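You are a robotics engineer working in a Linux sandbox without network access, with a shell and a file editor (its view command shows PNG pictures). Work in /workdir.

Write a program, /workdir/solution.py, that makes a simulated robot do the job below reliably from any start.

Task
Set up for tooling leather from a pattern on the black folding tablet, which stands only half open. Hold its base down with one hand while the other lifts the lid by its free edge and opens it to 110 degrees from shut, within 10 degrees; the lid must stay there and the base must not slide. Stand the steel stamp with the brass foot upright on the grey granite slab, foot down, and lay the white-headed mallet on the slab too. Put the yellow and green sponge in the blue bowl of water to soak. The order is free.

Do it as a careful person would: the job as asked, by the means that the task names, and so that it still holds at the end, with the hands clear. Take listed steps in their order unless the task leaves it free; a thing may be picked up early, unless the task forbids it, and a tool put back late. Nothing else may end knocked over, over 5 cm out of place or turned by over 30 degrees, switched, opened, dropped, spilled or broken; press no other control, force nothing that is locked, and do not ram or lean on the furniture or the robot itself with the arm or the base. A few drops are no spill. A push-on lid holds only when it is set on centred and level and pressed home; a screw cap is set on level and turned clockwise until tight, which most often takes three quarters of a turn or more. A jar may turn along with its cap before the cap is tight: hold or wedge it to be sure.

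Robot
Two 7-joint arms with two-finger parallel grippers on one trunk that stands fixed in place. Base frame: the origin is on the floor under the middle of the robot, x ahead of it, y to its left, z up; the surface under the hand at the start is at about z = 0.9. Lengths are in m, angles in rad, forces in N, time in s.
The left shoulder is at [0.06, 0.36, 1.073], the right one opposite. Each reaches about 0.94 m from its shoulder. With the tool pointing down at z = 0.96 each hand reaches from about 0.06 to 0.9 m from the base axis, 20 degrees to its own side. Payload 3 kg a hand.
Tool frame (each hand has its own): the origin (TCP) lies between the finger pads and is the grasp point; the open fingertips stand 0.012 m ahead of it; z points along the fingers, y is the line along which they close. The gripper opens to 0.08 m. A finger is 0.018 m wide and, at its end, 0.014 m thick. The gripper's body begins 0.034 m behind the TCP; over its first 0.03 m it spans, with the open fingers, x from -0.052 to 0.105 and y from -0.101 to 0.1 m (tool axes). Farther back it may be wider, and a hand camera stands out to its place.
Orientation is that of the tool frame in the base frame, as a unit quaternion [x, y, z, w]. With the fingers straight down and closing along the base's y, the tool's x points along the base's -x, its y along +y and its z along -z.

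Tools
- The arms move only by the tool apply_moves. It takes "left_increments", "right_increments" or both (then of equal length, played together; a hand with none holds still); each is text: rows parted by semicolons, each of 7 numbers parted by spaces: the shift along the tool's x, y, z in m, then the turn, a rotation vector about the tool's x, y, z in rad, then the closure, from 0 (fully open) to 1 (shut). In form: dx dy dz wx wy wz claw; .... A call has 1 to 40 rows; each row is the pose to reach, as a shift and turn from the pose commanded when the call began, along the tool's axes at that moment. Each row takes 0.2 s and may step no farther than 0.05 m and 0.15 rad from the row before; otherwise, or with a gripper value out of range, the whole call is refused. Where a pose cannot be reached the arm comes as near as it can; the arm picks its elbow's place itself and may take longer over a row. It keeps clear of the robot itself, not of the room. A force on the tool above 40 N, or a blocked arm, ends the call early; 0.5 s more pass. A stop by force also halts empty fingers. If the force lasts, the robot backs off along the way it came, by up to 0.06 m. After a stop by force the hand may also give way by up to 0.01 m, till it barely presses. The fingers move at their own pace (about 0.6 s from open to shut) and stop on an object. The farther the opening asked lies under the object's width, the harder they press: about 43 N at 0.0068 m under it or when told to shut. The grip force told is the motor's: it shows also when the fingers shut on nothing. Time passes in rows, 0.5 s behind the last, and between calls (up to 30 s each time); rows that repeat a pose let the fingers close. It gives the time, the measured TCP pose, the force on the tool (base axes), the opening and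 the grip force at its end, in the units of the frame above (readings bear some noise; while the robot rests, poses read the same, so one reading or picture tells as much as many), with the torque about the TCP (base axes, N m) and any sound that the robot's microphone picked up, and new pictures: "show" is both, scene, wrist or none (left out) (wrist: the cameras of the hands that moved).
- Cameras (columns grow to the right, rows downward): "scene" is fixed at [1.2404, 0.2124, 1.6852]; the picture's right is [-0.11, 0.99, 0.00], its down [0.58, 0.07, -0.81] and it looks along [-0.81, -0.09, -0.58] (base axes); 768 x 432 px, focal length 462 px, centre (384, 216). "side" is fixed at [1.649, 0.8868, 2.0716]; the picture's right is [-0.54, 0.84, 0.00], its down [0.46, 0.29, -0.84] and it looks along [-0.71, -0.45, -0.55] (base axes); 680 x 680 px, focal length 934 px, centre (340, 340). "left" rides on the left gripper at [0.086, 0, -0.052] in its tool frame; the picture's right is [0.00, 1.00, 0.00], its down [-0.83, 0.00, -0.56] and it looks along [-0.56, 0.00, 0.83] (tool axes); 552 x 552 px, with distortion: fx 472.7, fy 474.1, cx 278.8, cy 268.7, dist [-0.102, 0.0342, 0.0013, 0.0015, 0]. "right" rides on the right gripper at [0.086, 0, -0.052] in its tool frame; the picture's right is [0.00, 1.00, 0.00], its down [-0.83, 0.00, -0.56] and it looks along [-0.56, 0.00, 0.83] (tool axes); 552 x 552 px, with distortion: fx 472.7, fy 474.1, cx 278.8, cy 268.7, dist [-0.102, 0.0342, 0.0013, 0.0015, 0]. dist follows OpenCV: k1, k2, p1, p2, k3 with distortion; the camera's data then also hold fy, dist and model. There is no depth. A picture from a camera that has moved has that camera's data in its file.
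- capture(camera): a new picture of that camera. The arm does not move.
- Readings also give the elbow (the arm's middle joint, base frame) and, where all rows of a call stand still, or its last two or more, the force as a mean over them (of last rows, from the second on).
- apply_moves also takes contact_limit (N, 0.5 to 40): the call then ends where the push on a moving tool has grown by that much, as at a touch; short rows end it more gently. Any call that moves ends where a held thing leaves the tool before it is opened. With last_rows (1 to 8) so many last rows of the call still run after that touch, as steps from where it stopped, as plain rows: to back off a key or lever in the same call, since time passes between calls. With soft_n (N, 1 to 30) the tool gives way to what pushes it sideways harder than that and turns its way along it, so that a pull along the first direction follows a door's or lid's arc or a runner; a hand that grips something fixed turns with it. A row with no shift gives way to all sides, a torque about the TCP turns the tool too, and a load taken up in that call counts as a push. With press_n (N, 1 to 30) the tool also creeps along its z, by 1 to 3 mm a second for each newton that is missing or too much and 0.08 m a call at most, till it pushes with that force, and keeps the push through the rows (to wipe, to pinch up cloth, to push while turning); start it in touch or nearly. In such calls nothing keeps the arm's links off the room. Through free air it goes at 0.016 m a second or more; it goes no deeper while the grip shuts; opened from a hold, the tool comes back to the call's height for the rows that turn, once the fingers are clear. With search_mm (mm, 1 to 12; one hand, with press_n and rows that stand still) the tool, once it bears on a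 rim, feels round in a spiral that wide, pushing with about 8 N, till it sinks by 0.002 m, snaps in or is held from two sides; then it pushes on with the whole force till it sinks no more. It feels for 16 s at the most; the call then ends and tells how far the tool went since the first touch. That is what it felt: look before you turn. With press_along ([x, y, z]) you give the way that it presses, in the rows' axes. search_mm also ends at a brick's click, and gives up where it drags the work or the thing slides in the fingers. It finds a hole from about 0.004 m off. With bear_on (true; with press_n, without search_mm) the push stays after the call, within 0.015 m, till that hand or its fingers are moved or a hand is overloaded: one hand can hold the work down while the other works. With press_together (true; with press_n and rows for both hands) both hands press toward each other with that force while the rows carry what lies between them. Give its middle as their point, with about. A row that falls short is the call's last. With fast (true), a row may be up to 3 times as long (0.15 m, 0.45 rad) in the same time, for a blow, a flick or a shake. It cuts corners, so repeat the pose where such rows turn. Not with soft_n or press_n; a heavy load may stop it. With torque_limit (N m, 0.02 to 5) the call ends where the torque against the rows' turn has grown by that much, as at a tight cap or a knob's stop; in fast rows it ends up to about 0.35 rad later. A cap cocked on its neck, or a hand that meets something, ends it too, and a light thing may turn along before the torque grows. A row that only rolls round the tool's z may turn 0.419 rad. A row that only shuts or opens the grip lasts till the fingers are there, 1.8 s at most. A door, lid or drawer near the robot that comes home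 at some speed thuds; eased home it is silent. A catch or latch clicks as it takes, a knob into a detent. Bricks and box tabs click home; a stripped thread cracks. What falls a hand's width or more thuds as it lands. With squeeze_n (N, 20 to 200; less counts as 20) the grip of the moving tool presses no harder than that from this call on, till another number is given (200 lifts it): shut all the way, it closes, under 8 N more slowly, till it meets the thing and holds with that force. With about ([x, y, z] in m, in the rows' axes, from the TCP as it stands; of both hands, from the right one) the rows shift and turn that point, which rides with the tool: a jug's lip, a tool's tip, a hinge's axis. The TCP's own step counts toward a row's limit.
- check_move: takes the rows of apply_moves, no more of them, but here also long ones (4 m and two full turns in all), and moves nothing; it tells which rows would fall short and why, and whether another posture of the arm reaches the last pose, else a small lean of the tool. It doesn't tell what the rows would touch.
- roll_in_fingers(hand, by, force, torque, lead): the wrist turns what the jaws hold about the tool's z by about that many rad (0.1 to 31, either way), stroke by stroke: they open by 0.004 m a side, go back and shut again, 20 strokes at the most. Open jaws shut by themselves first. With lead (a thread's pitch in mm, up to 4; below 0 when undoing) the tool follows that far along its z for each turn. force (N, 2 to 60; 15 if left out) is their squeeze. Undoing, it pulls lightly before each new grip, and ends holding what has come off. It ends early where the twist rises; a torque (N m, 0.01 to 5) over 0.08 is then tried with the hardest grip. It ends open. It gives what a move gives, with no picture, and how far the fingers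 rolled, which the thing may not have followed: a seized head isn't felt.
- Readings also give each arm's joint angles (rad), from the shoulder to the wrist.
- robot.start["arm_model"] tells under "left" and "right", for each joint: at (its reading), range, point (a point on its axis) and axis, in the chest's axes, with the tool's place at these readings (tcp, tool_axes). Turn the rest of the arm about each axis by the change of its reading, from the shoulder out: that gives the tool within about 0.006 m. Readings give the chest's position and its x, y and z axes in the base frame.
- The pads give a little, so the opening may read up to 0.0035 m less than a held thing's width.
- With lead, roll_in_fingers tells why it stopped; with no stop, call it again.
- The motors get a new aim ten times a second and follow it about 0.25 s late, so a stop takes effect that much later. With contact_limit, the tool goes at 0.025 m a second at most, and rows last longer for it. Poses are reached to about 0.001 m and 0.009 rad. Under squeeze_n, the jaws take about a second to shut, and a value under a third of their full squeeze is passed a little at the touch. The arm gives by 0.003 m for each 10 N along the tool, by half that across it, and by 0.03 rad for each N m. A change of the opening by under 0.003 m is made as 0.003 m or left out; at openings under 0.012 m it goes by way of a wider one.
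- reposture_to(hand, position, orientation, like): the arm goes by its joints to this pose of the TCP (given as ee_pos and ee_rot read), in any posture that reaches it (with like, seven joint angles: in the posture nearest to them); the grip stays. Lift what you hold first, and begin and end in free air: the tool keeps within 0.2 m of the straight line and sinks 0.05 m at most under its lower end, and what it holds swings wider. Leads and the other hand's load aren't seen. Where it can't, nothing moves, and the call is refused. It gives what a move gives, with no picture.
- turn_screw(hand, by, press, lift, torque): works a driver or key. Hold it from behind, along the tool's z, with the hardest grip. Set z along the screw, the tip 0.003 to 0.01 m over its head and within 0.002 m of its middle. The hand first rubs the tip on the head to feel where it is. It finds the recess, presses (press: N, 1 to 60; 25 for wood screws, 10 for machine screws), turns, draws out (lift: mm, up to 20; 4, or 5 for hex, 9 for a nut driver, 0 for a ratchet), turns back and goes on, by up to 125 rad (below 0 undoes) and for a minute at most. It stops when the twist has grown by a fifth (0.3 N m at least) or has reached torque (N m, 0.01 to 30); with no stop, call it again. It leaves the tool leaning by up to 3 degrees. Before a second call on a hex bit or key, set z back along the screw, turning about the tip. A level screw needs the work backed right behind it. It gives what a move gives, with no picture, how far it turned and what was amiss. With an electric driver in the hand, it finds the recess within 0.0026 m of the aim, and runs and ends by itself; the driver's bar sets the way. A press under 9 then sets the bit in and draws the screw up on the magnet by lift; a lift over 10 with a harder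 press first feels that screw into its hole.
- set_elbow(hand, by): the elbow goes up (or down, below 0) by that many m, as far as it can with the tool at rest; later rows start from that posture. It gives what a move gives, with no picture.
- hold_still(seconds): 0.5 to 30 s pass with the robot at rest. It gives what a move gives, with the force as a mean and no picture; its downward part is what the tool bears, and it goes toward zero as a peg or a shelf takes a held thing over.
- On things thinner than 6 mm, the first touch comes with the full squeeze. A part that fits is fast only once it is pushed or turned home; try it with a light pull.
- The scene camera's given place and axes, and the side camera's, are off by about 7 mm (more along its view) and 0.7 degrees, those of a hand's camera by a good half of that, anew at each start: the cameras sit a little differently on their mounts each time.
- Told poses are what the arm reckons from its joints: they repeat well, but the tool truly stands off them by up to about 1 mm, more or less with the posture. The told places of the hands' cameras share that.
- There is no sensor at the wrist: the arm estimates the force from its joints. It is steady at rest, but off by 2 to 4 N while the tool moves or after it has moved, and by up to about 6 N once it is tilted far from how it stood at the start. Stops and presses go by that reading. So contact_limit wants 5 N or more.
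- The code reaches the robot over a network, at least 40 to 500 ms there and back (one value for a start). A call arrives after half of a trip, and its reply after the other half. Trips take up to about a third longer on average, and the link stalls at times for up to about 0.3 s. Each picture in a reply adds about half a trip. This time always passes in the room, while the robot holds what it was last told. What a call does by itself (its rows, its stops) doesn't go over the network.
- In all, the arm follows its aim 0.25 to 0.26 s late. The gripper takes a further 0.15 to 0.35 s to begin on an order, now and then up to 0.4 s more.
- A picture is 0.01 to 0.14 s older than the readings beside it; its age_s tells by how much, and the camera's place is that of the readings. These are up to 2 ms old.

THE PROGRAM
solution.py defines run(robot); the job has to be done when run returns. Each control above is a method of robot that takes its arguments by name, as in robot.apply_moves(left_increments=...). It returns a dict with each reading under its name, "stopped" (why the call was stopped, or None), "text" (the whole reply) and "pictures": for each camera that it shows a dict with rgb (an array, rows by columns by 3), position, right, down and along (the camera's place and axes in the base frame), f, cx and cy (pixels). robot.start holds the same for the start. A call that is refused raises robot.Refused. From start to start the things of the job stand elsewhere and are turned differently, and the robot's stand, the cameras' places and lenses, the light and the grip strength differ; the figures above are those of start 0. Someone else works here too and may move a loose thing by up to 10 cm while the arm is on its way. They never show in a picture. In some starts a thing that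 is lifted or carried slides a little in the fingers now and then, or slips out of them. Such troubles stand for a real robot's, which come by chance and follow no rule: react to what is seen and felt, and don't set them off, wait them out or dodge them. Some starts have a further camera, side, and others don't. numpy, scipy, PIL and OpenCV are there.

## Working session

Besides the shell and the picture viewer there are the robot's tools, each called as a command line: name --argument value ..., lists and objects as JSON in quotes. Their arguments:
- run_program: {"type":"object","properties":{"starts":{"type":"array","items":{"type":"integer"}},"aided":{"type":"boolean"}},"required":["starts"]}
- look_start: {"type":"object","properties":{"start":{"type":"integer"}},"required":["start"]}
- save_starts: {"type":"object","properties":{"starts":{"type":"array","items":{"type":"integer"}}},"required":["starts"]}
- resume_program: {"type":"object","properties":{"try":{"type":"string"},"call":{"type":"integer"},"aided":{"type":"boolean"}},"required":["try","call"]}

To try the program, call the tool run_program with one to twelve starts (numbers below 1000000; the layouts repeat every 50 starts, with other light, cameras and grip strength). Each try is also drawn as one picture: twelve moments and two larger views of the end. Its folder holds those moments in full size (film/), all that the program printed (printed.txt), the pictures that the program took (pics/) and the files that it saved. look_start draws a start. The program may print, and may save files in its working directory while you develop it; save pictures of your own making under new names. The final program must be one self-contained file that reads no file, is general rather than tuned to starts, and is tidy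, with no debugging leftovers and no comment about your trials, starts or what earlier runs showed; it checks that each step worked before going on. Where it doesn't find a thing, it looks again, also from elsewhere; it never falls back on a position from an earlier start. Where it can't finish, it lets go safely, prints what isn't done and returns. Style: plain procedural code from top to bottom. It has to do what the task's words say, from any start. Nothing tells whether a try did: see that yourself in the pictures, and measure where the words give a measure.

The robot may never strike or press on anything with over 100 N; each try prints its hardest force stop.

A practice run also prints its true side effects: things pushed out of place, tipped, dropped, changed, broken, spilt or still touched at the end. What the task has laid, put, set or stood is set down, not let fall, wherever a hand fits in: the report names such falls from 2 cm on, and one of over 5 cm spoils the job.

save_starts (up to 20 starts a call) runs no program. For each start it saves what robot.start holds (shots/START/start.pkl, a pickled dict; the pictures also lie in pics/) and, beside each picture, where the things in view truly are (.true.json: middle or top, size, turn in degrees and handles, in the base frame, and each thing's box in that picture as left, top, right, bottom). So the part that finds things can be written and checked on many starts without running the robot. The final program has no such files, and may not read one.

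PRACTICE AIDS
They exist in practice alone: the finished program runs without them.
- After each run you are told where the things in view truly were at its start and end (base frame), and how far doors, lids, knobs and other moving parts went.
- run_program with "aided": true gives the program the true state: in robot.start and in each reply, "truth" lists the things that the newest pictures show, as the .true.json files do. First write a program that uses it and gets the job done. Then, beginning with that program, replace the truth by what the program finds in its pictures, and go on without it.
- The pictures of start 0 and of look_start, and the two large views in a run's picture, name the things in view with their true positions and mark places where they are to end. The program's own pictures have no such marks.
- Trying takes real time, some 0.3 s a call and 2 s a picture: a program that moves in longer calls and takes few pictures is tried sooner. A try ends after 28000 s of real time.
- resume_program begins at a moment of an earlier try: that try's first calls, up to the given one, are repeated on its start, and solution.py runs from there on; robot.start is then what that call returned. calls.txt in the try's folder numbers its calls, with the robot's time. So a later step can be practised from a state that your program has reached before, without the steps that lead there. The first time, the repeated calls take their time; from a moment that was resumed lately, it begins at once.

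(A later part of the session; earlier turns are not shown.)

View /workdir/dev/last109.png

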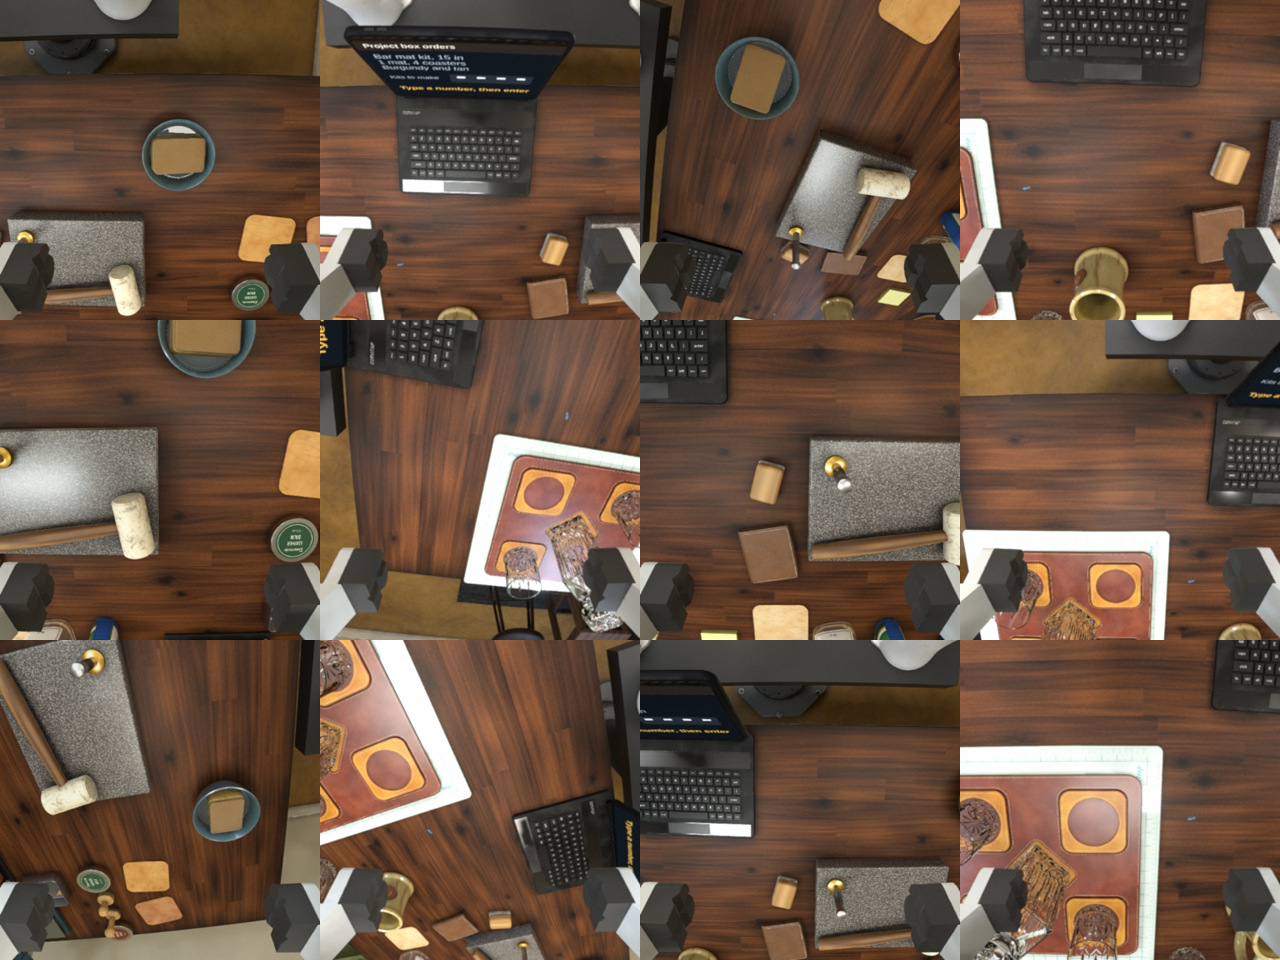

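View /workdir/runs/030_start5639/film.png

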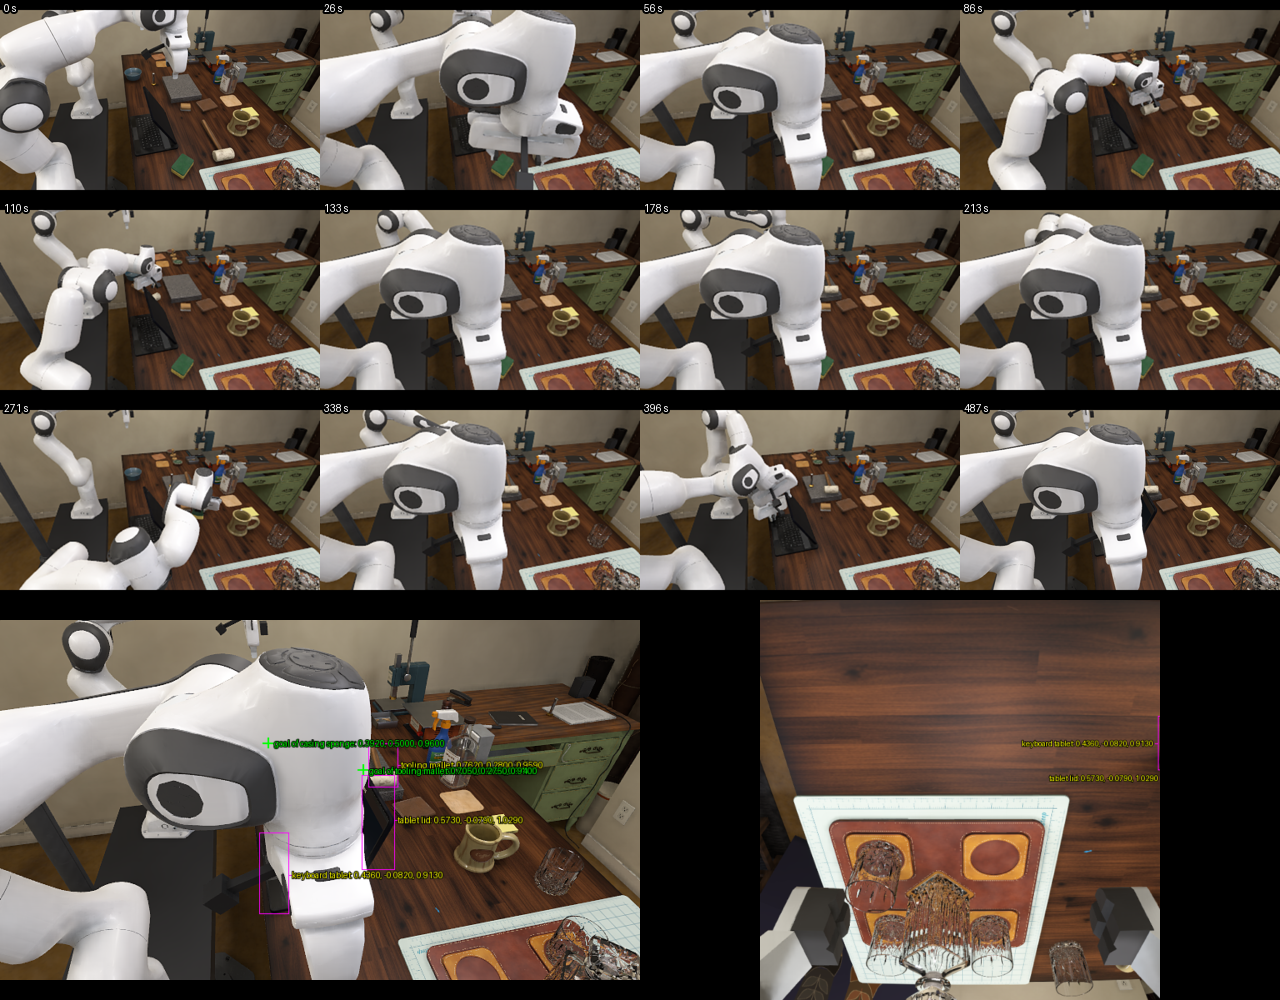

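```bash
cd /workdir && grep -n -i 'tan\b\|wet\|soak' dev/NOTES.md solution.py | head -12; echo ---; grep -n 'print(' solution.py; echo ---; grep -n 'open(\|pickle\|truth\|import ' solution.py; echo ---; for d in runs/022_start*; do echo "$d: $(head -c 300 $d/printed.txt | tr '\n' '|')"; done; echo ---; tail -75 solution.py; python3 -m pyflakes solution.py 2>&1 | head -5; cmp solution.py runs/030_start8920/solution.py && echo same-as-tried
```

```text
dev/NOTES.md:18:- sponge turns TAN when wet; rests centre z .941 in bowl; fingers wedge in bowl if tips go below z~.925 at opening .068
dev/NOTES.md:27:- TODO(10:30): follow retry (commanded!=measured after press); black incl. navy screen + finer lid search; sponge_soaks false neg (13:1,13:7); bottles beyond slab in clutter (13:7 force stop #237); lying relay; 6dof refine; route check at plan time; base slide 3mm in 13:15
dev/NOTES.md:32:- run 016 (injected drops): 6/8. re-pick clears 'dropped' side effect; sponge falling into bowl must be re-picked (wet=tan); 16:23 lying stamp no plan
solution.py:104:    pieces = [dict(piece, colour="wet sponge") if thing.get("wet") else piece for piece in PARTS[thing["name"]]]
solution.py:211:    "wet sponge": lambda r, y, l: ramp(r, -0.36, -0.26) * ramp(y, 0.08, 0.16),
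solution.py:212:    "tan": lambda r, y, l: ramp(r, -0.33, -0.25) * ramp(y, 0.08, 0.14) * ramp(y, 0.5, 0.4),
solution.py:953:def sponge_soaks(cell, views):
solution.py:954:    """Note whether the bowl shows the tan that the sponge takes on in the water.  True if it may stay so."""
solution.py:959:    if colour_map(views, "tan", centre + np.array([[[x, y, 0.055] for x in steps] for y in steps])).mean() < 0.4:
solution.py:964:    sponge["wet"] = True
solution.py:971:    if name == "sponge" and is_over(cell, thing["pose"][:3, 3], "bowl") and sponge_soaks(cell, views):
solution.py:1003:    if name == "sponge" and sponge_soaks(cell, views):
---
1685:            print(trouble)
1690:            print("Not done:", complaint)
---
7:import cv2
8:import numpy as np
9:from scipy import ndimage
10:from scipy.optimize import least_squares
11:from scipy.spatial.transform import Rotation
---
runs/022_start60: 
runs/022_start61: 
runs/022_start62: the mallet slipped from the fingers|
runs/022_start63: 
runs/022_start64: 
runs/022_start65: 
runs/022_start66: the tablet is no longer where it was|
runs/022_start67: 
---
    if name == "sponge":
        return thing.get("wet", False) and is_over(cell, pose[:3, 3], "bowl")
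    on_slab = slab_margin(cell, name, pose) > 0.005 and pose[2, 3] > SLAB_TOP - 0.01
    return on_slab and (name == "mallet" or pose[2, 2] > 0.95)


def next_step(cell):
    """The first step still to do that has room enough, or else the least cramped: its name and plan."""
    best = (np.inf, None, None)
    for name in STEPS:
        is_open = is_known(cell, name) and not is_done(cell, name) and cell["troubles"][name] < MOST_TROUBLES
        if is_open and best[0] > 2 * EASY_COST:
            cost, *plan = plan_opening(cell) if name == "tablet" else choose_transfer(cell, name)
            best = min(best, (cost, name, plan), key=lambda step: step[0])
    return best[1:]


def get_clear(cell):
    """Set down whatever is held, draw the hands back from what is near them and park them."""
    if cell["held"]:
        put_aside(cell)
    by_height = sorted(HANDS, key=lambda hand: -aim_now(cell, hand)[2])
    for hand in by_height:
        if gap_to_things(cell, aim_now(cell, hand)[:3]) < 0.04:
            follow(cell, hand, [backed(aim_now(cell, hand), 0.06)], 0.3)
    for hand in by_height:
        park(cell, hand)


def inspect(cell):
    """Look at every thing afresh; any that is not where it was is in doubt."""
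    views = overview(cell)
    for name in PARTS:
        if name not in cell["things"]:
            find_in(cell, views, name)
        elif not confirm(cell, views, name):
            cell["doubts"].add(name)


def run(robot):
    cell = {"robot": robot, "reading": robot.start, "cameras": None, "things": {}, "held": None,
            "doubts": set(), "fallen": set(), "arms": {hand: read_arm(robot.start, hand) for hand in HANDS},
            "opening": dict.fromkeys(HANDS, FULL_OPENING), "snags": {hand: [] for hand in HANDS},
            "relays": dict.fromkeys(GOAL, 0), "troubles": dict.fromkeys([*PARTS, None], 0)}
    survey(cell)
    inspected = False
    for turn in range(MOST_TURNS + 3 if cell["things"] else 0):
        name = None
        try:
            get_clear(cell)
            if turn >= MOST_TURNS:
                break
            doubts = [name for name in PARTS if name in cell["doubts"] and cell["troubles"][name] < MOST_TROUBLES]
            if doubts:
                name = doubts[0]
                find_again(cell, name, nearest_hand(cell, name))
                cell["doubts"].remove(name)
                continue
            name, plan = next_step(cell)
            if name is None and inspected:
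                break
            inspected = name is None
            if name is None:
                inspect(cell)
            elif name == "tablet":
                open_lid(cell, plan)
            else:
                transfer(cell, name, plan)
        except (RuntimeError, ValueError, robot.Refused) as trouble:
            print(trouble)
            cell["troubles"][name] += 1
            cell["doubts"] |= {name} - {None}
    for name, complaint in STEPS.items():
        if not is_done(cell, name):
            print("Not done:", complaint)
python3.13: No module named pyflakes
same-as-tried
```

run_program --starts '[10012,20127,30235,40341,50444,60549,70605,80716]'

```text
start 10012: the program ran to its end; ended at 409 s after 194 calls; force stops 0; side effects: none; picture: runs/031_start10012/film.png
truly, at the start (base frame, m): keyboard tablet middle [0.45, -0.05, 0.913], turned -90.0 degrees; tablet lid middle [0.409, -0.05, 1.02], turned to 59.8 degrees (shut 0.0, open 126.0); rosette stamp middle [0.446, 0.207, 0.949], turned -165.0 degrees; granite tooling slab top [0.705, 0.325, 0.94], turned -90.0 degrees; tooling mallet middle [0.684, -0.16, 0.919], turned 68.0 degrees; casing sponge middle [0.506, -0.518, 0.916]; casing bowl middle [0.436, 0.325, 0.929], turned 8.0 degrees; function key middle [0.51, -0.155, 0.913], slid to -0.0 (shut 0.0, open 0.002); control key middle [0.51, -0.138, 0.913], slid to -0.0 (shut 0.0, open 0.002); shift key middle [0.492, -0.147, 0.913], slid to -0.0 (shut 0.0, open 0.002); alt key middle [0.51, -0.121, 0.913], slid to -0.0 (shut 0.0, open 0.002); caps key middle [0.474, -0.151, 0.913], slid to -0.0 (shut 0.0, open 0.002); z key middle [0.492, -0.121, 0.913], slid to -0.0 (shut 0.0, open 0.002); command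 key middle [0.51, -0.102, 0.913], slid to -0.0 (shut 0.0, open 0.002); a key middle [0.474, -0.129, 0.913], slid to -0.0 (shut 0.0, open 0.002); tab key middle [0.456, -0.154, 0.913], slid to -0.0 (shut 0.0, open 0.002)
truly, at the end (base frame, m): keyboard tablet middle [0.45, -0.05, 0.913], turned -90.0 degrees; tablet lid middle [0.312, -0.05, 1.029], turned to 110.4 degrees (shut 0.0, open 126.0); rosette stamp middle [0.639, 0.227, 0.989], turned -96.0 degrees; granite tooling slab top [0.705, 0.325, 0.94], turned -90.0 degrees; tooling mallet middle [0.762, 0.323, 0.959], turned 100.0 degrees; casing sponge middle [0.437, 0.326, 0.943]; casing bowl middle [0.436, 0.325, 0.929], turned 8.0 degrees
truly, parts that move: tablet lid turns from 0 (shut) to 126 (open) degrees: 59.8 at the start, 59.5 to 110.4 on the way, 110.4 at the end; function key slides from 0 (shut) to 2 (open) mm: -0 at the start, -0 to -0 on the way, -0 at the end; control key slides from 0 (shut) to 2 (open) mm: -0 at the start, -0 to -0 on the way, -0 at the end; shift key slides from 0 (shut) to 2 (open) mm: -0 at the start, -0 to -0 on the way, -0 at the end; alt key slides from 0 (shut) to 2 (open) mm: -0 at the start, -0 to -0 on the way, -0 at the end; caps key slides from 0 (shut) to 2 (open) mm: -0 at the start, -0 to -0 on the way, -0 at the end; z key slides from 0 (shut) to 2 (open) mm: -0 at the start, -0 to -0 on the way, -0 at the end; command key slides from 0 (shut) to 2 (open) mm: -0 at the start, -0 to -0 on the way, -0 at the end

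start 20127: the program ran to its end; ended at 397 s after 194 calls; force stops 0; side effects: none; picture: runs/031_start20127/film.png
truly, at the start (base frame, m): keyboard tablet middle [0.4, -0.15, 0.913], turned -90.0 degrees; tablet lid middle [0.359, -0.15, 1.02], turned to 59.8 degrees (shut 0.0, open 126.0); rosette stamp middle [0.405, 0.027, 0.949], turned -160.0 degrees; granite tooling slab top [0.655, 0.225, 0.94], turned -90.0 degrees; tooling mallet middle [0.69, -0.222, 0.919], turned 73.0 degrees; casing sponge middle [0.312, -0.37, 0.916]; casing bowl middle [0.395, 0.324, 0.929], turned -89.0 degrees; alt key middle [0.46, -0.221, 0.913], slid to -0.0 (shut 0.0, open 0.002); control key middle [0.46, -0.238, 0.913], slid to -0.0 (shut 0.0, open 0.002); command key middle [0.46, -0.202, 0.913], slid to -0.0 (shut 0.0, open 0.002); function key middle [0.46, -0.255, 0.913], slid to -0.0 (shut 0.0, open 0.002); z key middle [0.442, -0.221, 0.913], slid to -0.0 (shut 0.0, open 0.002); shift key middle [0.442, -0.247, 0.913], slid to -0.0 (shut 0.0, open 0.002); x key middle [0.442, -0.204, 0.913], slid to -0.0 (shut 0.0, open 0.002); c key middle [0.442, -0.186, 0.913], slid to -0.0 (shut 0.0, open 0.002); space key middle [0.46, -0.149, 0.913], slid to -0.0 (shut 0.0, open 0.002)
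truly, at the end (base frame, m): keyboard tablet middle [0.4, -0.15, 0.913], turned -90.0 degrees; tablet lid middle [0.262, -0.15, 1.029], turned to 110.1 degrees (shut 0.0, open 126.0); rosette stamp middle [0.721, 0.226, 0.989], turned -152.0 degrees; granite tooling slab top [0.655, 0.225, 0.94], turned -90.0 degrees; tooling mallet middle [0.595, 0.215, 0.959], turned 81.0 degrees; casing sponge middle [0.395, 0.323, 0.941]; casing bowl middle [0.395, 0.324, 0.929], turned -89.0 degrees
truly, parts that move: tablet lid turns from 0 (shut) to 126 (open) degrees: 59.8 at the start, 59.4 to 110.1 on the way, 110.1 at the end; alt key slides from 0 (shut) to 2 (open) mm: -0 at the start, -0 to -0 on the way, -0 at the end; control key slides from 0 (shut) to 2 (open) mm: -0 at the start, -0 to -0 on the way, -0 at the end; command key slides from 0 (shut) to 2 (open) mm: -0 at the start, -0 to -0 on the way, -0 at the end; function key slides from 0 (shut) to 2 (open) mm: -0 at the start, -0 to -0 on the way, -0 at the end; z key slides from 0 (shut) to 2 (open) mm: -0 at the start, -0 to -0 on the way, -0 at the end; shift key slides from 0 (shut) to 2 (open) mm: -0 at the start, -0 to -0 on the way, -0 at the end; x key slides from 0 (shut) to 2 (open) mm: -0 at the start, -0 to -0 on the way, -0 at the end

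start 30235: the program ran to its end; ended at 425 s after 224 calls; force stops 0; side effects: none; picture: runs/031_start30235/film.png
truly, at the start (base frame, m): keyboard tablet middle [0.4, -0.1, 0.913], turned -90.0 degrees; tablet lid middle [0.359, -0.1, 1.02], turned to 59.8 degrees (shut 0.0, open 126.0); rosette stamp middle [0.487, 0.153, 0.949], turned 82.0 degrees; granite tooling slab top [0.655, 0.275, 0.94], turned -90.0 degrees; tooling mallet middle [0.589, -0.169, 0.919], turned -85.0 degrees; casing sponge middle [0.454, -0.597, 0.916]; casing bowl middle [0.357, 0.496, 0.929], turned 46.0 degrees; caps key middle [0.424, -0.201, 0.913], slid to -0.0 (shut 0.0, open 0.002); shift key middle [0.442, -0.197, 0.913], slid to -0.0 (shut 0.0, open 0.002); function key middle [0.46, -0.205, 0.913], slid to -0.0 (shut 0.0, open 0.002); tab key middle [0.406, -0.203, 0.913], slid to -0.0 (shut 0.0, open 0.002); a key middle [0.424, -0.179, 0.913], slid to -0.0 (shut 0.0, open 0.002); control key middle [0.46, -0.188, 0.913], slid to -0.0 (shut 0.0, open 0.002); q key middle [0.406, -0.185, 0.913], slid to -0.0 (shut 0.0, open 0.002); one key middle [0.387, -0.205, 0.913], slid to -0.0 (shut 0.0, open 0.002); z key middle [0.442, -0.171, 0.913], slid to -0.0 (shut 0.0, open 0.002)
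truly, at the end (base frame, m): keyboard tablet middle [0.4, -0.099, 0.913], turned -90.0 degrees; tablet lid middle [0.261, -0.099, 1.028], turned to 110.6 degrees (shut 0.0, open 126.0); rosette stamp middle [0.72, 0.275, 0.989], turned 132.0 degrees; granite tooling slab top [0.655, 0.275, 0.94], turned -90.0 degrees; tooling mallet middle [0.595, 0.278, 0.959], turned -80.0 degrees; casing sponge middle [0.357, 0.496, 0.942]; casing bowl middle [0.357, 0.496, 0.929], turned 46.0 degrees; crystal stopper middle [0.782, -0.572, 1.107], turned -47.0 degrees
truly, parts that move: tablet lid turns from 0 (shut) to 126 (open) degrees: 59.8 at the start, 59.5 to 110.6 on the way, 110.6 at the end; caps key slides from 0 (shut) to 2 (open) mm: -0 at the start, -0 to -0 on the way, -0 at the end; shift key slides from 0 (shut) to 2 (open) mm: -0 at the start, -0 to -0 on the way, -0 at the end; function key slides from 0 (shut) to 2 (open) mm: -0 at the start, -0 to -0 on the way, -0 at the end; tab key slides from 0 (shut) to 2 (open) mm: -0 at the start, -0 to -0 on the way, -0 at the end; a key slides from 0 (shut) to 2 (open) mm: -0 at the start, -0 to -0 on the way, -0 at the end; control key slides from 0 (shut) to 2 (open) mm: -0 at the start, -0 to -0 on the way, -0 at the end; q key slides from 0 (shut) to 2 (open) mm: -0 at the start, -0 to -0 on the way, -0 at the end

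start 40341: the program ran to its end; ended at 439 s after 205 calls; force stops 0; side effects: none; picture: runs/031_start40341/film.png
truly, at the start (base frame, m): keyboard tablet middle [0.444, -0.174, 0.913], turned 97.0 degrees; tablet lid middle [0.485, -0.169, 1.02], turned to 59.8 degrees (shut 0.0, open 126.0); rosette stamp middle [0.456, 0.134, 0.949], turned 57.0 degrees; granite tooling slab top [0.705, 0.225, 0.94], turned -90.0 degrees; tooling mallet middle [0.664, -0.24, 0.919], turned -78.0 degrees; casing sponge middle [0.376, -0.412, 0.916]; casing bowl middle [0.472, 0.345, 0.929], turned -139.0 degrees; lock key middle [0.485, -0.274, 0.913], slid to -0.0 (shut 0.0, open 0.002); delete key middle [0.469, -0.275, 0.913], slid to -0.0 (shut 0.0, open 0.002); loud key middle [0.483, -0.257, 0.913], slid to -0.0 (shut 0.0, open 0.002); close bracket key middle [0.451, -0.279, 0.913], slid to -0.0 (shut 0.0, open 0.002); equals key middle [0.466, -0.256, 0.913], slid to -0.0 (shut 0.0, open 0.002); quiet key middle [0.481, -0.24, 0.913], slid to -0.0 (shut 0.0, open 0.002); open bracket key middle [0.449, -0.262, 0.913], slid to -0.0 (shut 0.0, open 0.002); enter key middle [0.432, -0.275, 0.913], slid to -0.0 (shut 0.0, open 0.002); minus key middle [0.464, -0.239, 0.913], slid to -0.0 (shut 0.0, open 0.002)
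truly, at the end (base frame, m): keyboard tablet middle [0.444, -0.174, 0.913], turned 97.0 degrees; tablet lid middle [0.581, -0.158, 1.029], turned to 110.1 degrees (shut 0.0, open 126.0); rosette stamp middle [0.77, 0.225, 0.989], turned 121.0 degrees; granite tooling slab top [0.705, 0.225, 0.94], turned -90.0 degrees; tooling mallet middle [0.646, 0.225, 0.959], turned -80.0 degrees; casing sponge middle [0.472, 0.346, 0.942]; casing bowl middle [0.472, 0.345, 0.929], turned -139.0 degrees
truly, parts that move: tablet lid turns from 0 (shut) to 126 (open) degrees: 59.8 at the start, 59.6 to 110.1 on the way, 110.1 at the end; lock key slides from 0 (shut) to 2 (open) mm: -0 at the start, -0 to -0 on the way, -0 at the end; delete key slides from 0 (shut) to 2 (open) mm: -0 at the start, -0 to -0 on the way, -0 at the end; loud key slides from 0 (shut) to 2 (open) mm: -0 at the start, -0 to -0 on the way, -0 at the end; close bracket key slides from 0 (shut) to 2 (open) mm: -0 at the start, -0 to -0 on the way, -0 at the end; equals key slides from 0 (shut) to 2 (open) mm: -0 at the start, -0 to -0 on the way, -0 at the end; quiet key slides from 0 (shut) to 2 (open) mm: -0 at the start, -0 to -0 on the way, -0 at the end; open bracket key slides from 0 (shut) to 2 (open) mm: -0 at the start, -0 to -0 on the way, -0 at the end

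start 50444: the program ran to its end; ended at 487 s after 224 calls; force stops 0; side effects: none; picture: runs/031_start50444/film.png
truly, at the start (base frame, m): keyboard tablet middle [0.45, -0.15, 0.913], turned -90.0 degrees; tablet lid middle [0.409, -0.15, 1.02], turned to 59.8 degrees (shut 0.0, open 126.0); rosette stamp middle [0.531, 0.345, 0.949], turned -86.0 degrees; granite tooling slab top [0.705, 0.225, 0.94], turned -90.0 degrees; tooling mallet middle [0.632, -0.182, 0.919], turned -92.0 degrees; casing sponge middle [0.383, -0.385, 0.916]; casing bowl middle [0.568, 0.472, 0.929], turned 39.0 degrees; function key middle [0.51, -0.255, 0.913], slid to -0.0 (shut 0.0, open 0.002); control key middle [0.51, -0.238, 0.913], slid to -0.0 (shut 0.0, open 0.002); alt key middle [0.51, -0.221, 0.913], slid to -0.0 (shut 0.0, open 0.002); shift key middle [0.492, -0.247, 0.913], slid to -0.0 (shut 0.0, open 0.002); command key middle [0.51, -0.202, 0.913], slid to -0.0 (shut 0.0, open 0.002); z key middle [0.492, -0.221, 0.913], slid to -0.0 (shut 0.0, open 0.002); x key middle [0.492, -0.204, 0.913], slid to -0.0 (shut 0.0, open 0.002); caps key middle [0.474, -0.251, 0.913], slid to -0.0 (shut 0.0, open 0.002); a key middle [0.474, -0.229, 0.913], slid to -0.0 (shut 0.0, open 0.002)
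truly, at the end (base frame, m): keyboard tablet middle [0.45, -0.15, 0.913], turned -90.0 degrees; tablet lid middle [0.312, -0.15, 1.029], turned to 110.4 degrees (shut 0.0, open 126.0); rosette stamp middle [0.768, 0.226, 0.989], turned -66.0 degrees; granite tooling slab top [0.705, 0.225, 0.94], turned -90.0 degrees; tooling mallet middle [0.644, 0.229, 0.959], turned -79.0 degrees; casing sponge middle [0.569, 0.472, 0.941]; casing bowl middle [0.568, 0.472, 0.929], turned 39.0 degrees
truly, parts that move: tablet lid turns from 0 (shut) to 126 (open) degrees: 59.8 at the start, 59.5 to 110.4 on the way, 110.4 at the end; function key slides from 0 (shut) to 2 (open) mm: -0 at the start, -0 to -0 on the way, -0 at the end; control key slides from 0 (shut) to 2 (open) mm: -0 at the start, -0 to -0 on the way, -0 at the end; alt key slides from 0 (shut) to 2 (open) mm: -0 at the start, -0 to -0 on the way, -0 at the end; shift key slides from 0 (shut) to 2 (open) mm: -0 at the start, -0 to -0 on the way, -0 at the end; command key slides from 0 (shut) to 2 (open) mm: -0 at the start, -0 to -0 on the way, -0 at the end; z key slides from 0 (shut) to 2 (open) mm: -0 at the start, -0 to -0 on the way, -0 at the end; x key slides from 0 (shut) to 2 (open) mm: -0 at the start, -0 to -0 on the way, -0 at the end

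start 60549: the program ran to its end; ended at 359 s after 192 calls; force stops 0; side effects: none; picture: runs/031_start60549/film.png
truly, at the start (base frame, m): keyboard tablet middle [0.38, -0.016, 0.913], turned -83.0 degrees; tablet lid middle [0.339, -0.021, 1.02], turned to 59.8 degrees (shut 0.0, open 126.0); rosette stamp middle [0.375, 0.386, 0.949], turned -68.0 degrees; granite tooling slab top [0.655, 0.325, 0.94], turned -90.0 degrees; tooling mallet middle [0.605, -0.152, 0.919], turned 85.0 degrees; casing sponge middle [0.369, -0.284, 0.916]; casing bowl middle [0.379, 0.575, 0.929], turned -35.0 degrees; control key middle [0.451, -0.095, 0.913], slid to -0.0 (shut 0.0, open 0.002); function key middle [0.453, -0.112, 0.913], slid to -0.0 (shut 0.0, open 0.002); alt key middle [0.449, -0.078, 0.913], slid to -0.0 (shut 0.0, open 0.002); shift key middle [0.434, -0.106, 0.913], slid to -0.0 (shut 0.0, open 0.002); command key middle [0.446, -0.06, 0.913], slid to -0.0 (shut 0.0, open 0.002); z key middle [0.431, -0.081, 0.913], slid to -0.0 (shut 0.0, open 0.002); x key middle [0.429, -0.064, 0.913], slid to -0.0 (shut 0.0, open 0.002); a key middle [0.414, -0.092, 0.913], slid to -0.0 (shut 0.0, open 0.002); caps key middle [0.417, -0.113, 0.913], slid to -0.0 (shut 0.0, open 0.002)
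truly, at the end (base frame, m): keyboard tablet middle [0.38, -0.016, 0.913], turned -83.0 degrees; tablet lid middle [0.243, -0.034, 1.029], turned to 110.3 degrees (shut 0.0, open 126.0); rosette stamp middle [0.59, 0.275, 0.989], turned -52.0 degrees; granite tooling slab top [0.655, 0.325, 0.94], turned -90.0 degrees; tooling mallet middle [0.713, 0.324, 0.959], turned 100.0 degrees; casing sponge middle [0.379, 0.575, 0.942]; casing bowl middle [0.379, 0.575, 0.929], turned -35.0 degrees; crystal stopper middle [0.782, -0.522, 1.107], turned -47.0 degrees
truly, parts that move: tablet lid turns from 0 (shut) to 126 (open) degrees: 59.8 at the start, 59.6 to 110.3 on the way, 110.3 at the end; control key slides from 0 (shut) to 2 (open) mm: -0 at the start, -0 to -0 on the way, -0 at the end; function key slides from 0 (shut) to 2 (open) mm: -0 at the start, -0 to -0 on the way, -0 at the end; alt key slides from 0 (shut) to 2 (open) mm: -0 at the start, -0 to -0 on the way, -0 at the end; shift key slides from 0 (shut) to 2 (open) mm: -0 at the start, -0 to -0 on the way, -0 at the end; command key slides from 0 (shut) to 2 (open) mm: -0 at the start, -0 to -0 on the way, -0 at the end; z key slides from 0 (shut) to 2 (open) mm: -0 at the start, -0 to -0 on the way, -0 at the end; x key slides from 0 (shut) to 2 (open) mm: -0 at the start, -0 to -0 on the way, -0 at the end

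start 70605: the program ran to its end; ended at 374 s after 194 calls; force stops 0; side effects: none; picture: runs/031_start70605/film.png
truly, at the start (base frame, m): keyboard tablet middle [0.35, -0.1, 0.913], turned -90.0 degrees; tablet lid middle [0.309, -0.1, 1.02], turned to 59.8 degrees (shut 0.0, open 126.0); rosette stamp middle [0.474, 0.077, 0.949], turned -76.0 degrees; granite tooling slab top [0.605, 0.275, 0.94], turned -90.0 degrees; tooling mallet middle [0.57, -0.141, 0.919], turned -73.0 degrees; casing sponge middle [0.307, -0.347, 0.916]; casing bowl middle [0.361, 0.141, 0.929], turned 96.0 degrees; function key middle [0.41, -0.205, 0.913], slid to -0.0 (shut 0.0, open 0.002); control key middle [0.41, -0.188, 0.913], slid to -0.0 (shut 0.0, open 0.002); shift key middle [0.392, -0.197, 0.913], slid to -0.0 (shut 0.0, open 0.002); caps key middle [0.374, -0.201, 0.913], slid to -0.0 (shut 0.0, open 0.002); alt key middle [0.41, -0.171, 0.913], slid to -0.0 (shut 0.0, open 0.002); z key middle [0.392, -0.171, 0.913], slid to -0.0 (shut 0.0, open 0.002); a key middle [0.374, -0.179, 0.913], slid to -0.0 (shut 0.0, open 0.002); tab key middle [0.356, -0.203, 0.913], slid to -0.0 (shut 0.0, open 0.002); command key middle [0.41, -0.152, 0.913], slid to -0.0 (shut 0.0, open 0.002)
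truly, at the end (base frame, m): keyboard tablet middle [0.35, -0.1, 0.913], turned -90.0 degrees; tablet lid middle [0.212, -0.1, 1.029], turned to 110.2 degrees (shut 0.0, open 126.0); rosette stamp middle [0.538, 0.273, 0.989], turned -76.0 degrees; granite tooling slab top [0.605, 0.275, 0.94], turned -90.0 degrees; tooling mallet middle [0.664, 0.283, 0.959], turned -99.0 degrees; casing sponge middle [0.361, 0.14, 0.942]; casing bowl middle [0.361, 0.141, 0.929], turned 96.0 degrees; crystal stopper middle [0.732, -0.572, 1.107], turned -47.0 degrees
truly, parts that move: tablet lid turns from 0 (shut) to 126 (open) degrees: 59.8 at the start, 59.4 to 110.2 on the way, 110.2 at the end; function key slides from 0 (shut) to 2 (open) mm: -0 at the start, -0 to -0 on the way, -0 at the end; control key slides from 0 (shut) to 2 (open) mm: -0 at the start, -0 to -0 on the way, -0 at the end; shift key slides from 0 (shut) to 2 (open) mm: -0 at the start, -0 to -0 on the way, -0 at the end; caps key slides from 0 (shut) to 2 (open) mm: -0 at the start, -0 to -0 on the way, -0 at the end; alt key slides from 0 (shut) to 2 (open) mm: -0 at the start, -0 to -0 on the way, -0 at the end; z key slides from 0 (shut) to 2 (open) mm: -0 at the start, -0 to -0 on the way, -0 at the end; a key slides from 0 (shut) to 2 (open) mm: -0 at the start, -0 to -0 on the way, -0 at the end

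start 80716: the program ran to its end; ended at 461 s after 233 calls; force stops 0; side effects: none; picture: runs/031_start80716/film.png
truly, at the start (base frame, m): keyboard tablet middle [0.368, 0.02, 0.913], turned 3.0 degrees; tablet lid middle [0.37, -0.021, 1.02], turned to 59.8 degrees (shut 0.0, open 126.0); rosette stamp middle [0.475, 0.357, 0.949], turned 107.0 degrees; granite tooling slab top [0.655, 0.275, 0.94], turned -90.0 degrees; tooling mallet middle [0.643, -0.152, 0.919], turned -122.0 degrees; casing sponge middle [0.343, -0.441, 0.916]; casing bowl middle [0.453, 0.539, 0.929], turned 57.0 degrees; granite tooling slab middle [0.655, 0.275, 0.92], turned -90.0 degrees
truly, at the end (base frame, m): keyboard tablet middle [0.368, 0.019, 0.913], turned 2.0 degrees; tablet lid middle [0.373, -0.118, 1.029], turned to 109.9 degrees (shut 0.0, open 126.0); rosette stamp middle [0.589, 0.273, 0.989], turned 117.0 degrees; granite tooling slab top [0.655, 0.275, 0.94], turned -90.0 degrees; tooling mallet middle [0.714, 0.281, 0.959], turned -100.0 degrees; casing sponge middle [0.452, 0.538, 0.942]; casing bowl middle [0.453, 0.539, 0.929], turned 57.0 degrees; crystal stopper middle [0.782, -0.572, 1.107], turned -47.0 degrees
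truly, parts that move: tablet lid turns from 0 (shut) to 126 (open) degrees: 59.8 at the start, 59.6 to 109.9 on the way, 109.9 at the end; one key slides from 0 (shut) to 2 (open) mm: -0 at the start, -0 to -0 on the way, -0 at the end; two key slides from 0 (shut) to 2 (open) mm: -0 at the start, -0 to -0 on the way, -0 at the end; tab key slides from 0 (shut) to 2 (open) mm: -0 at the start, -0 to -0 on the way, -0 at the end; three key slides from 0 (shut) to 2 (open) mm: -0 at the start, -0 to -0 on the way, -0 at the end; q key slides from 0 (shut) to 2 (open) mm: -0 at the start, -0 to -0 on the way, -0 at the end; four key slides from 0 (shut) to 2 (open) mm: -0 at the start, -0 to -0 on the way, -0 at the end; caps key slides from 0 (shut) to 2 (open) mm: -0 at the start, -0 to -0 on the way, -0 at the end
```

```bash
cd /workdir && for d in runs/031_start*; do echo "$d: $(head -c 400 $d/printed.txt | tr '\n' '|')"; done; cmp solution.py runs/031_start80716/solution.py && echo same-as-tried
```

```text
runs/031_start10012: 
runs/031_start20127: 
runs/031_start30235: 
runs/031_start40341: 
runs/031_start50444: 
runs/031_start60549: 
runs/031_start70605: 
runs/031_start80716: 
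same-as-tried
```

View /workdir/runs/031_start80716/film.png

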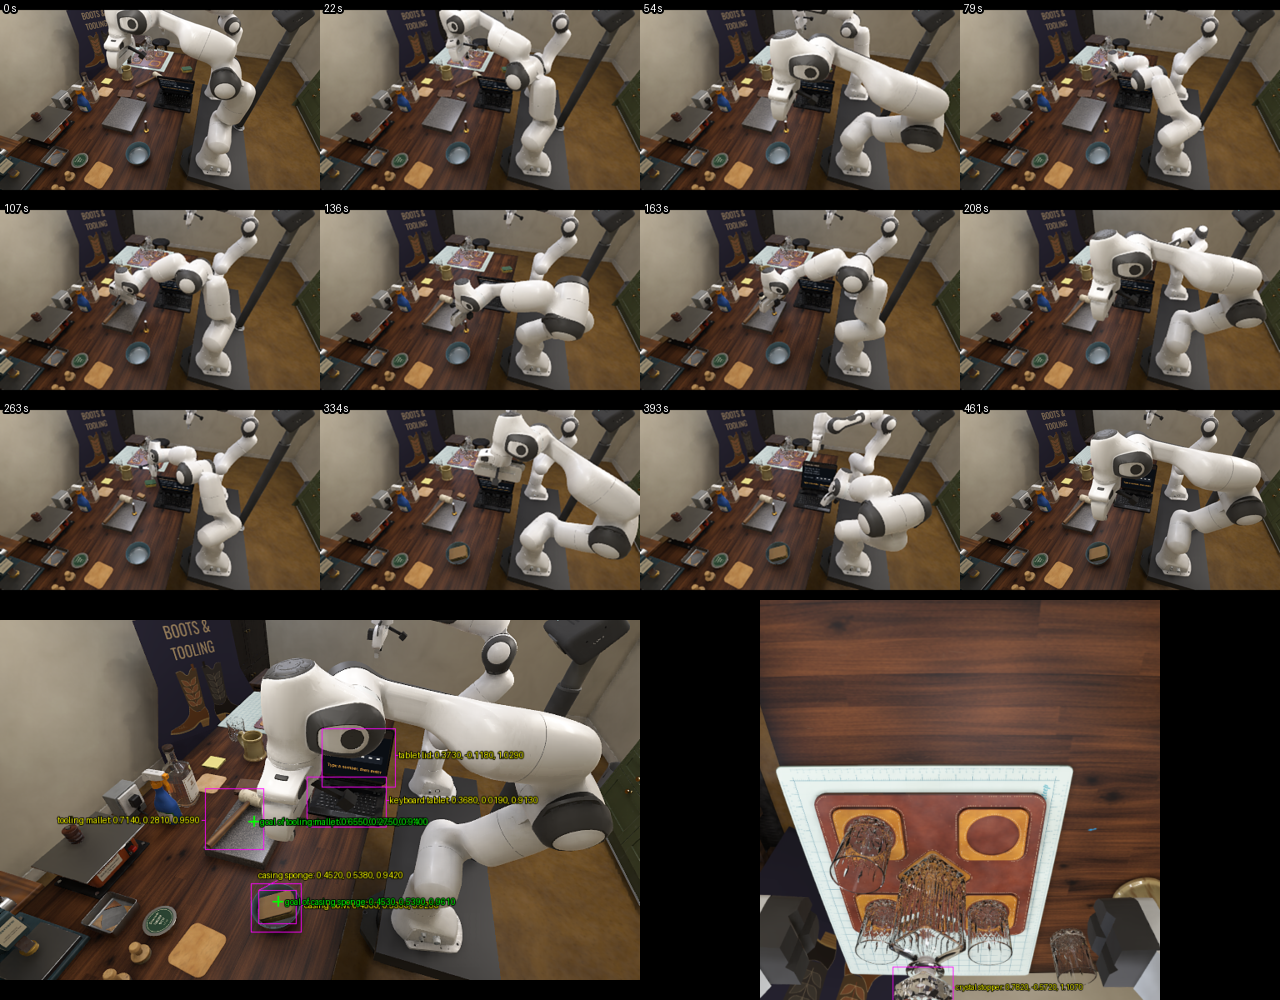

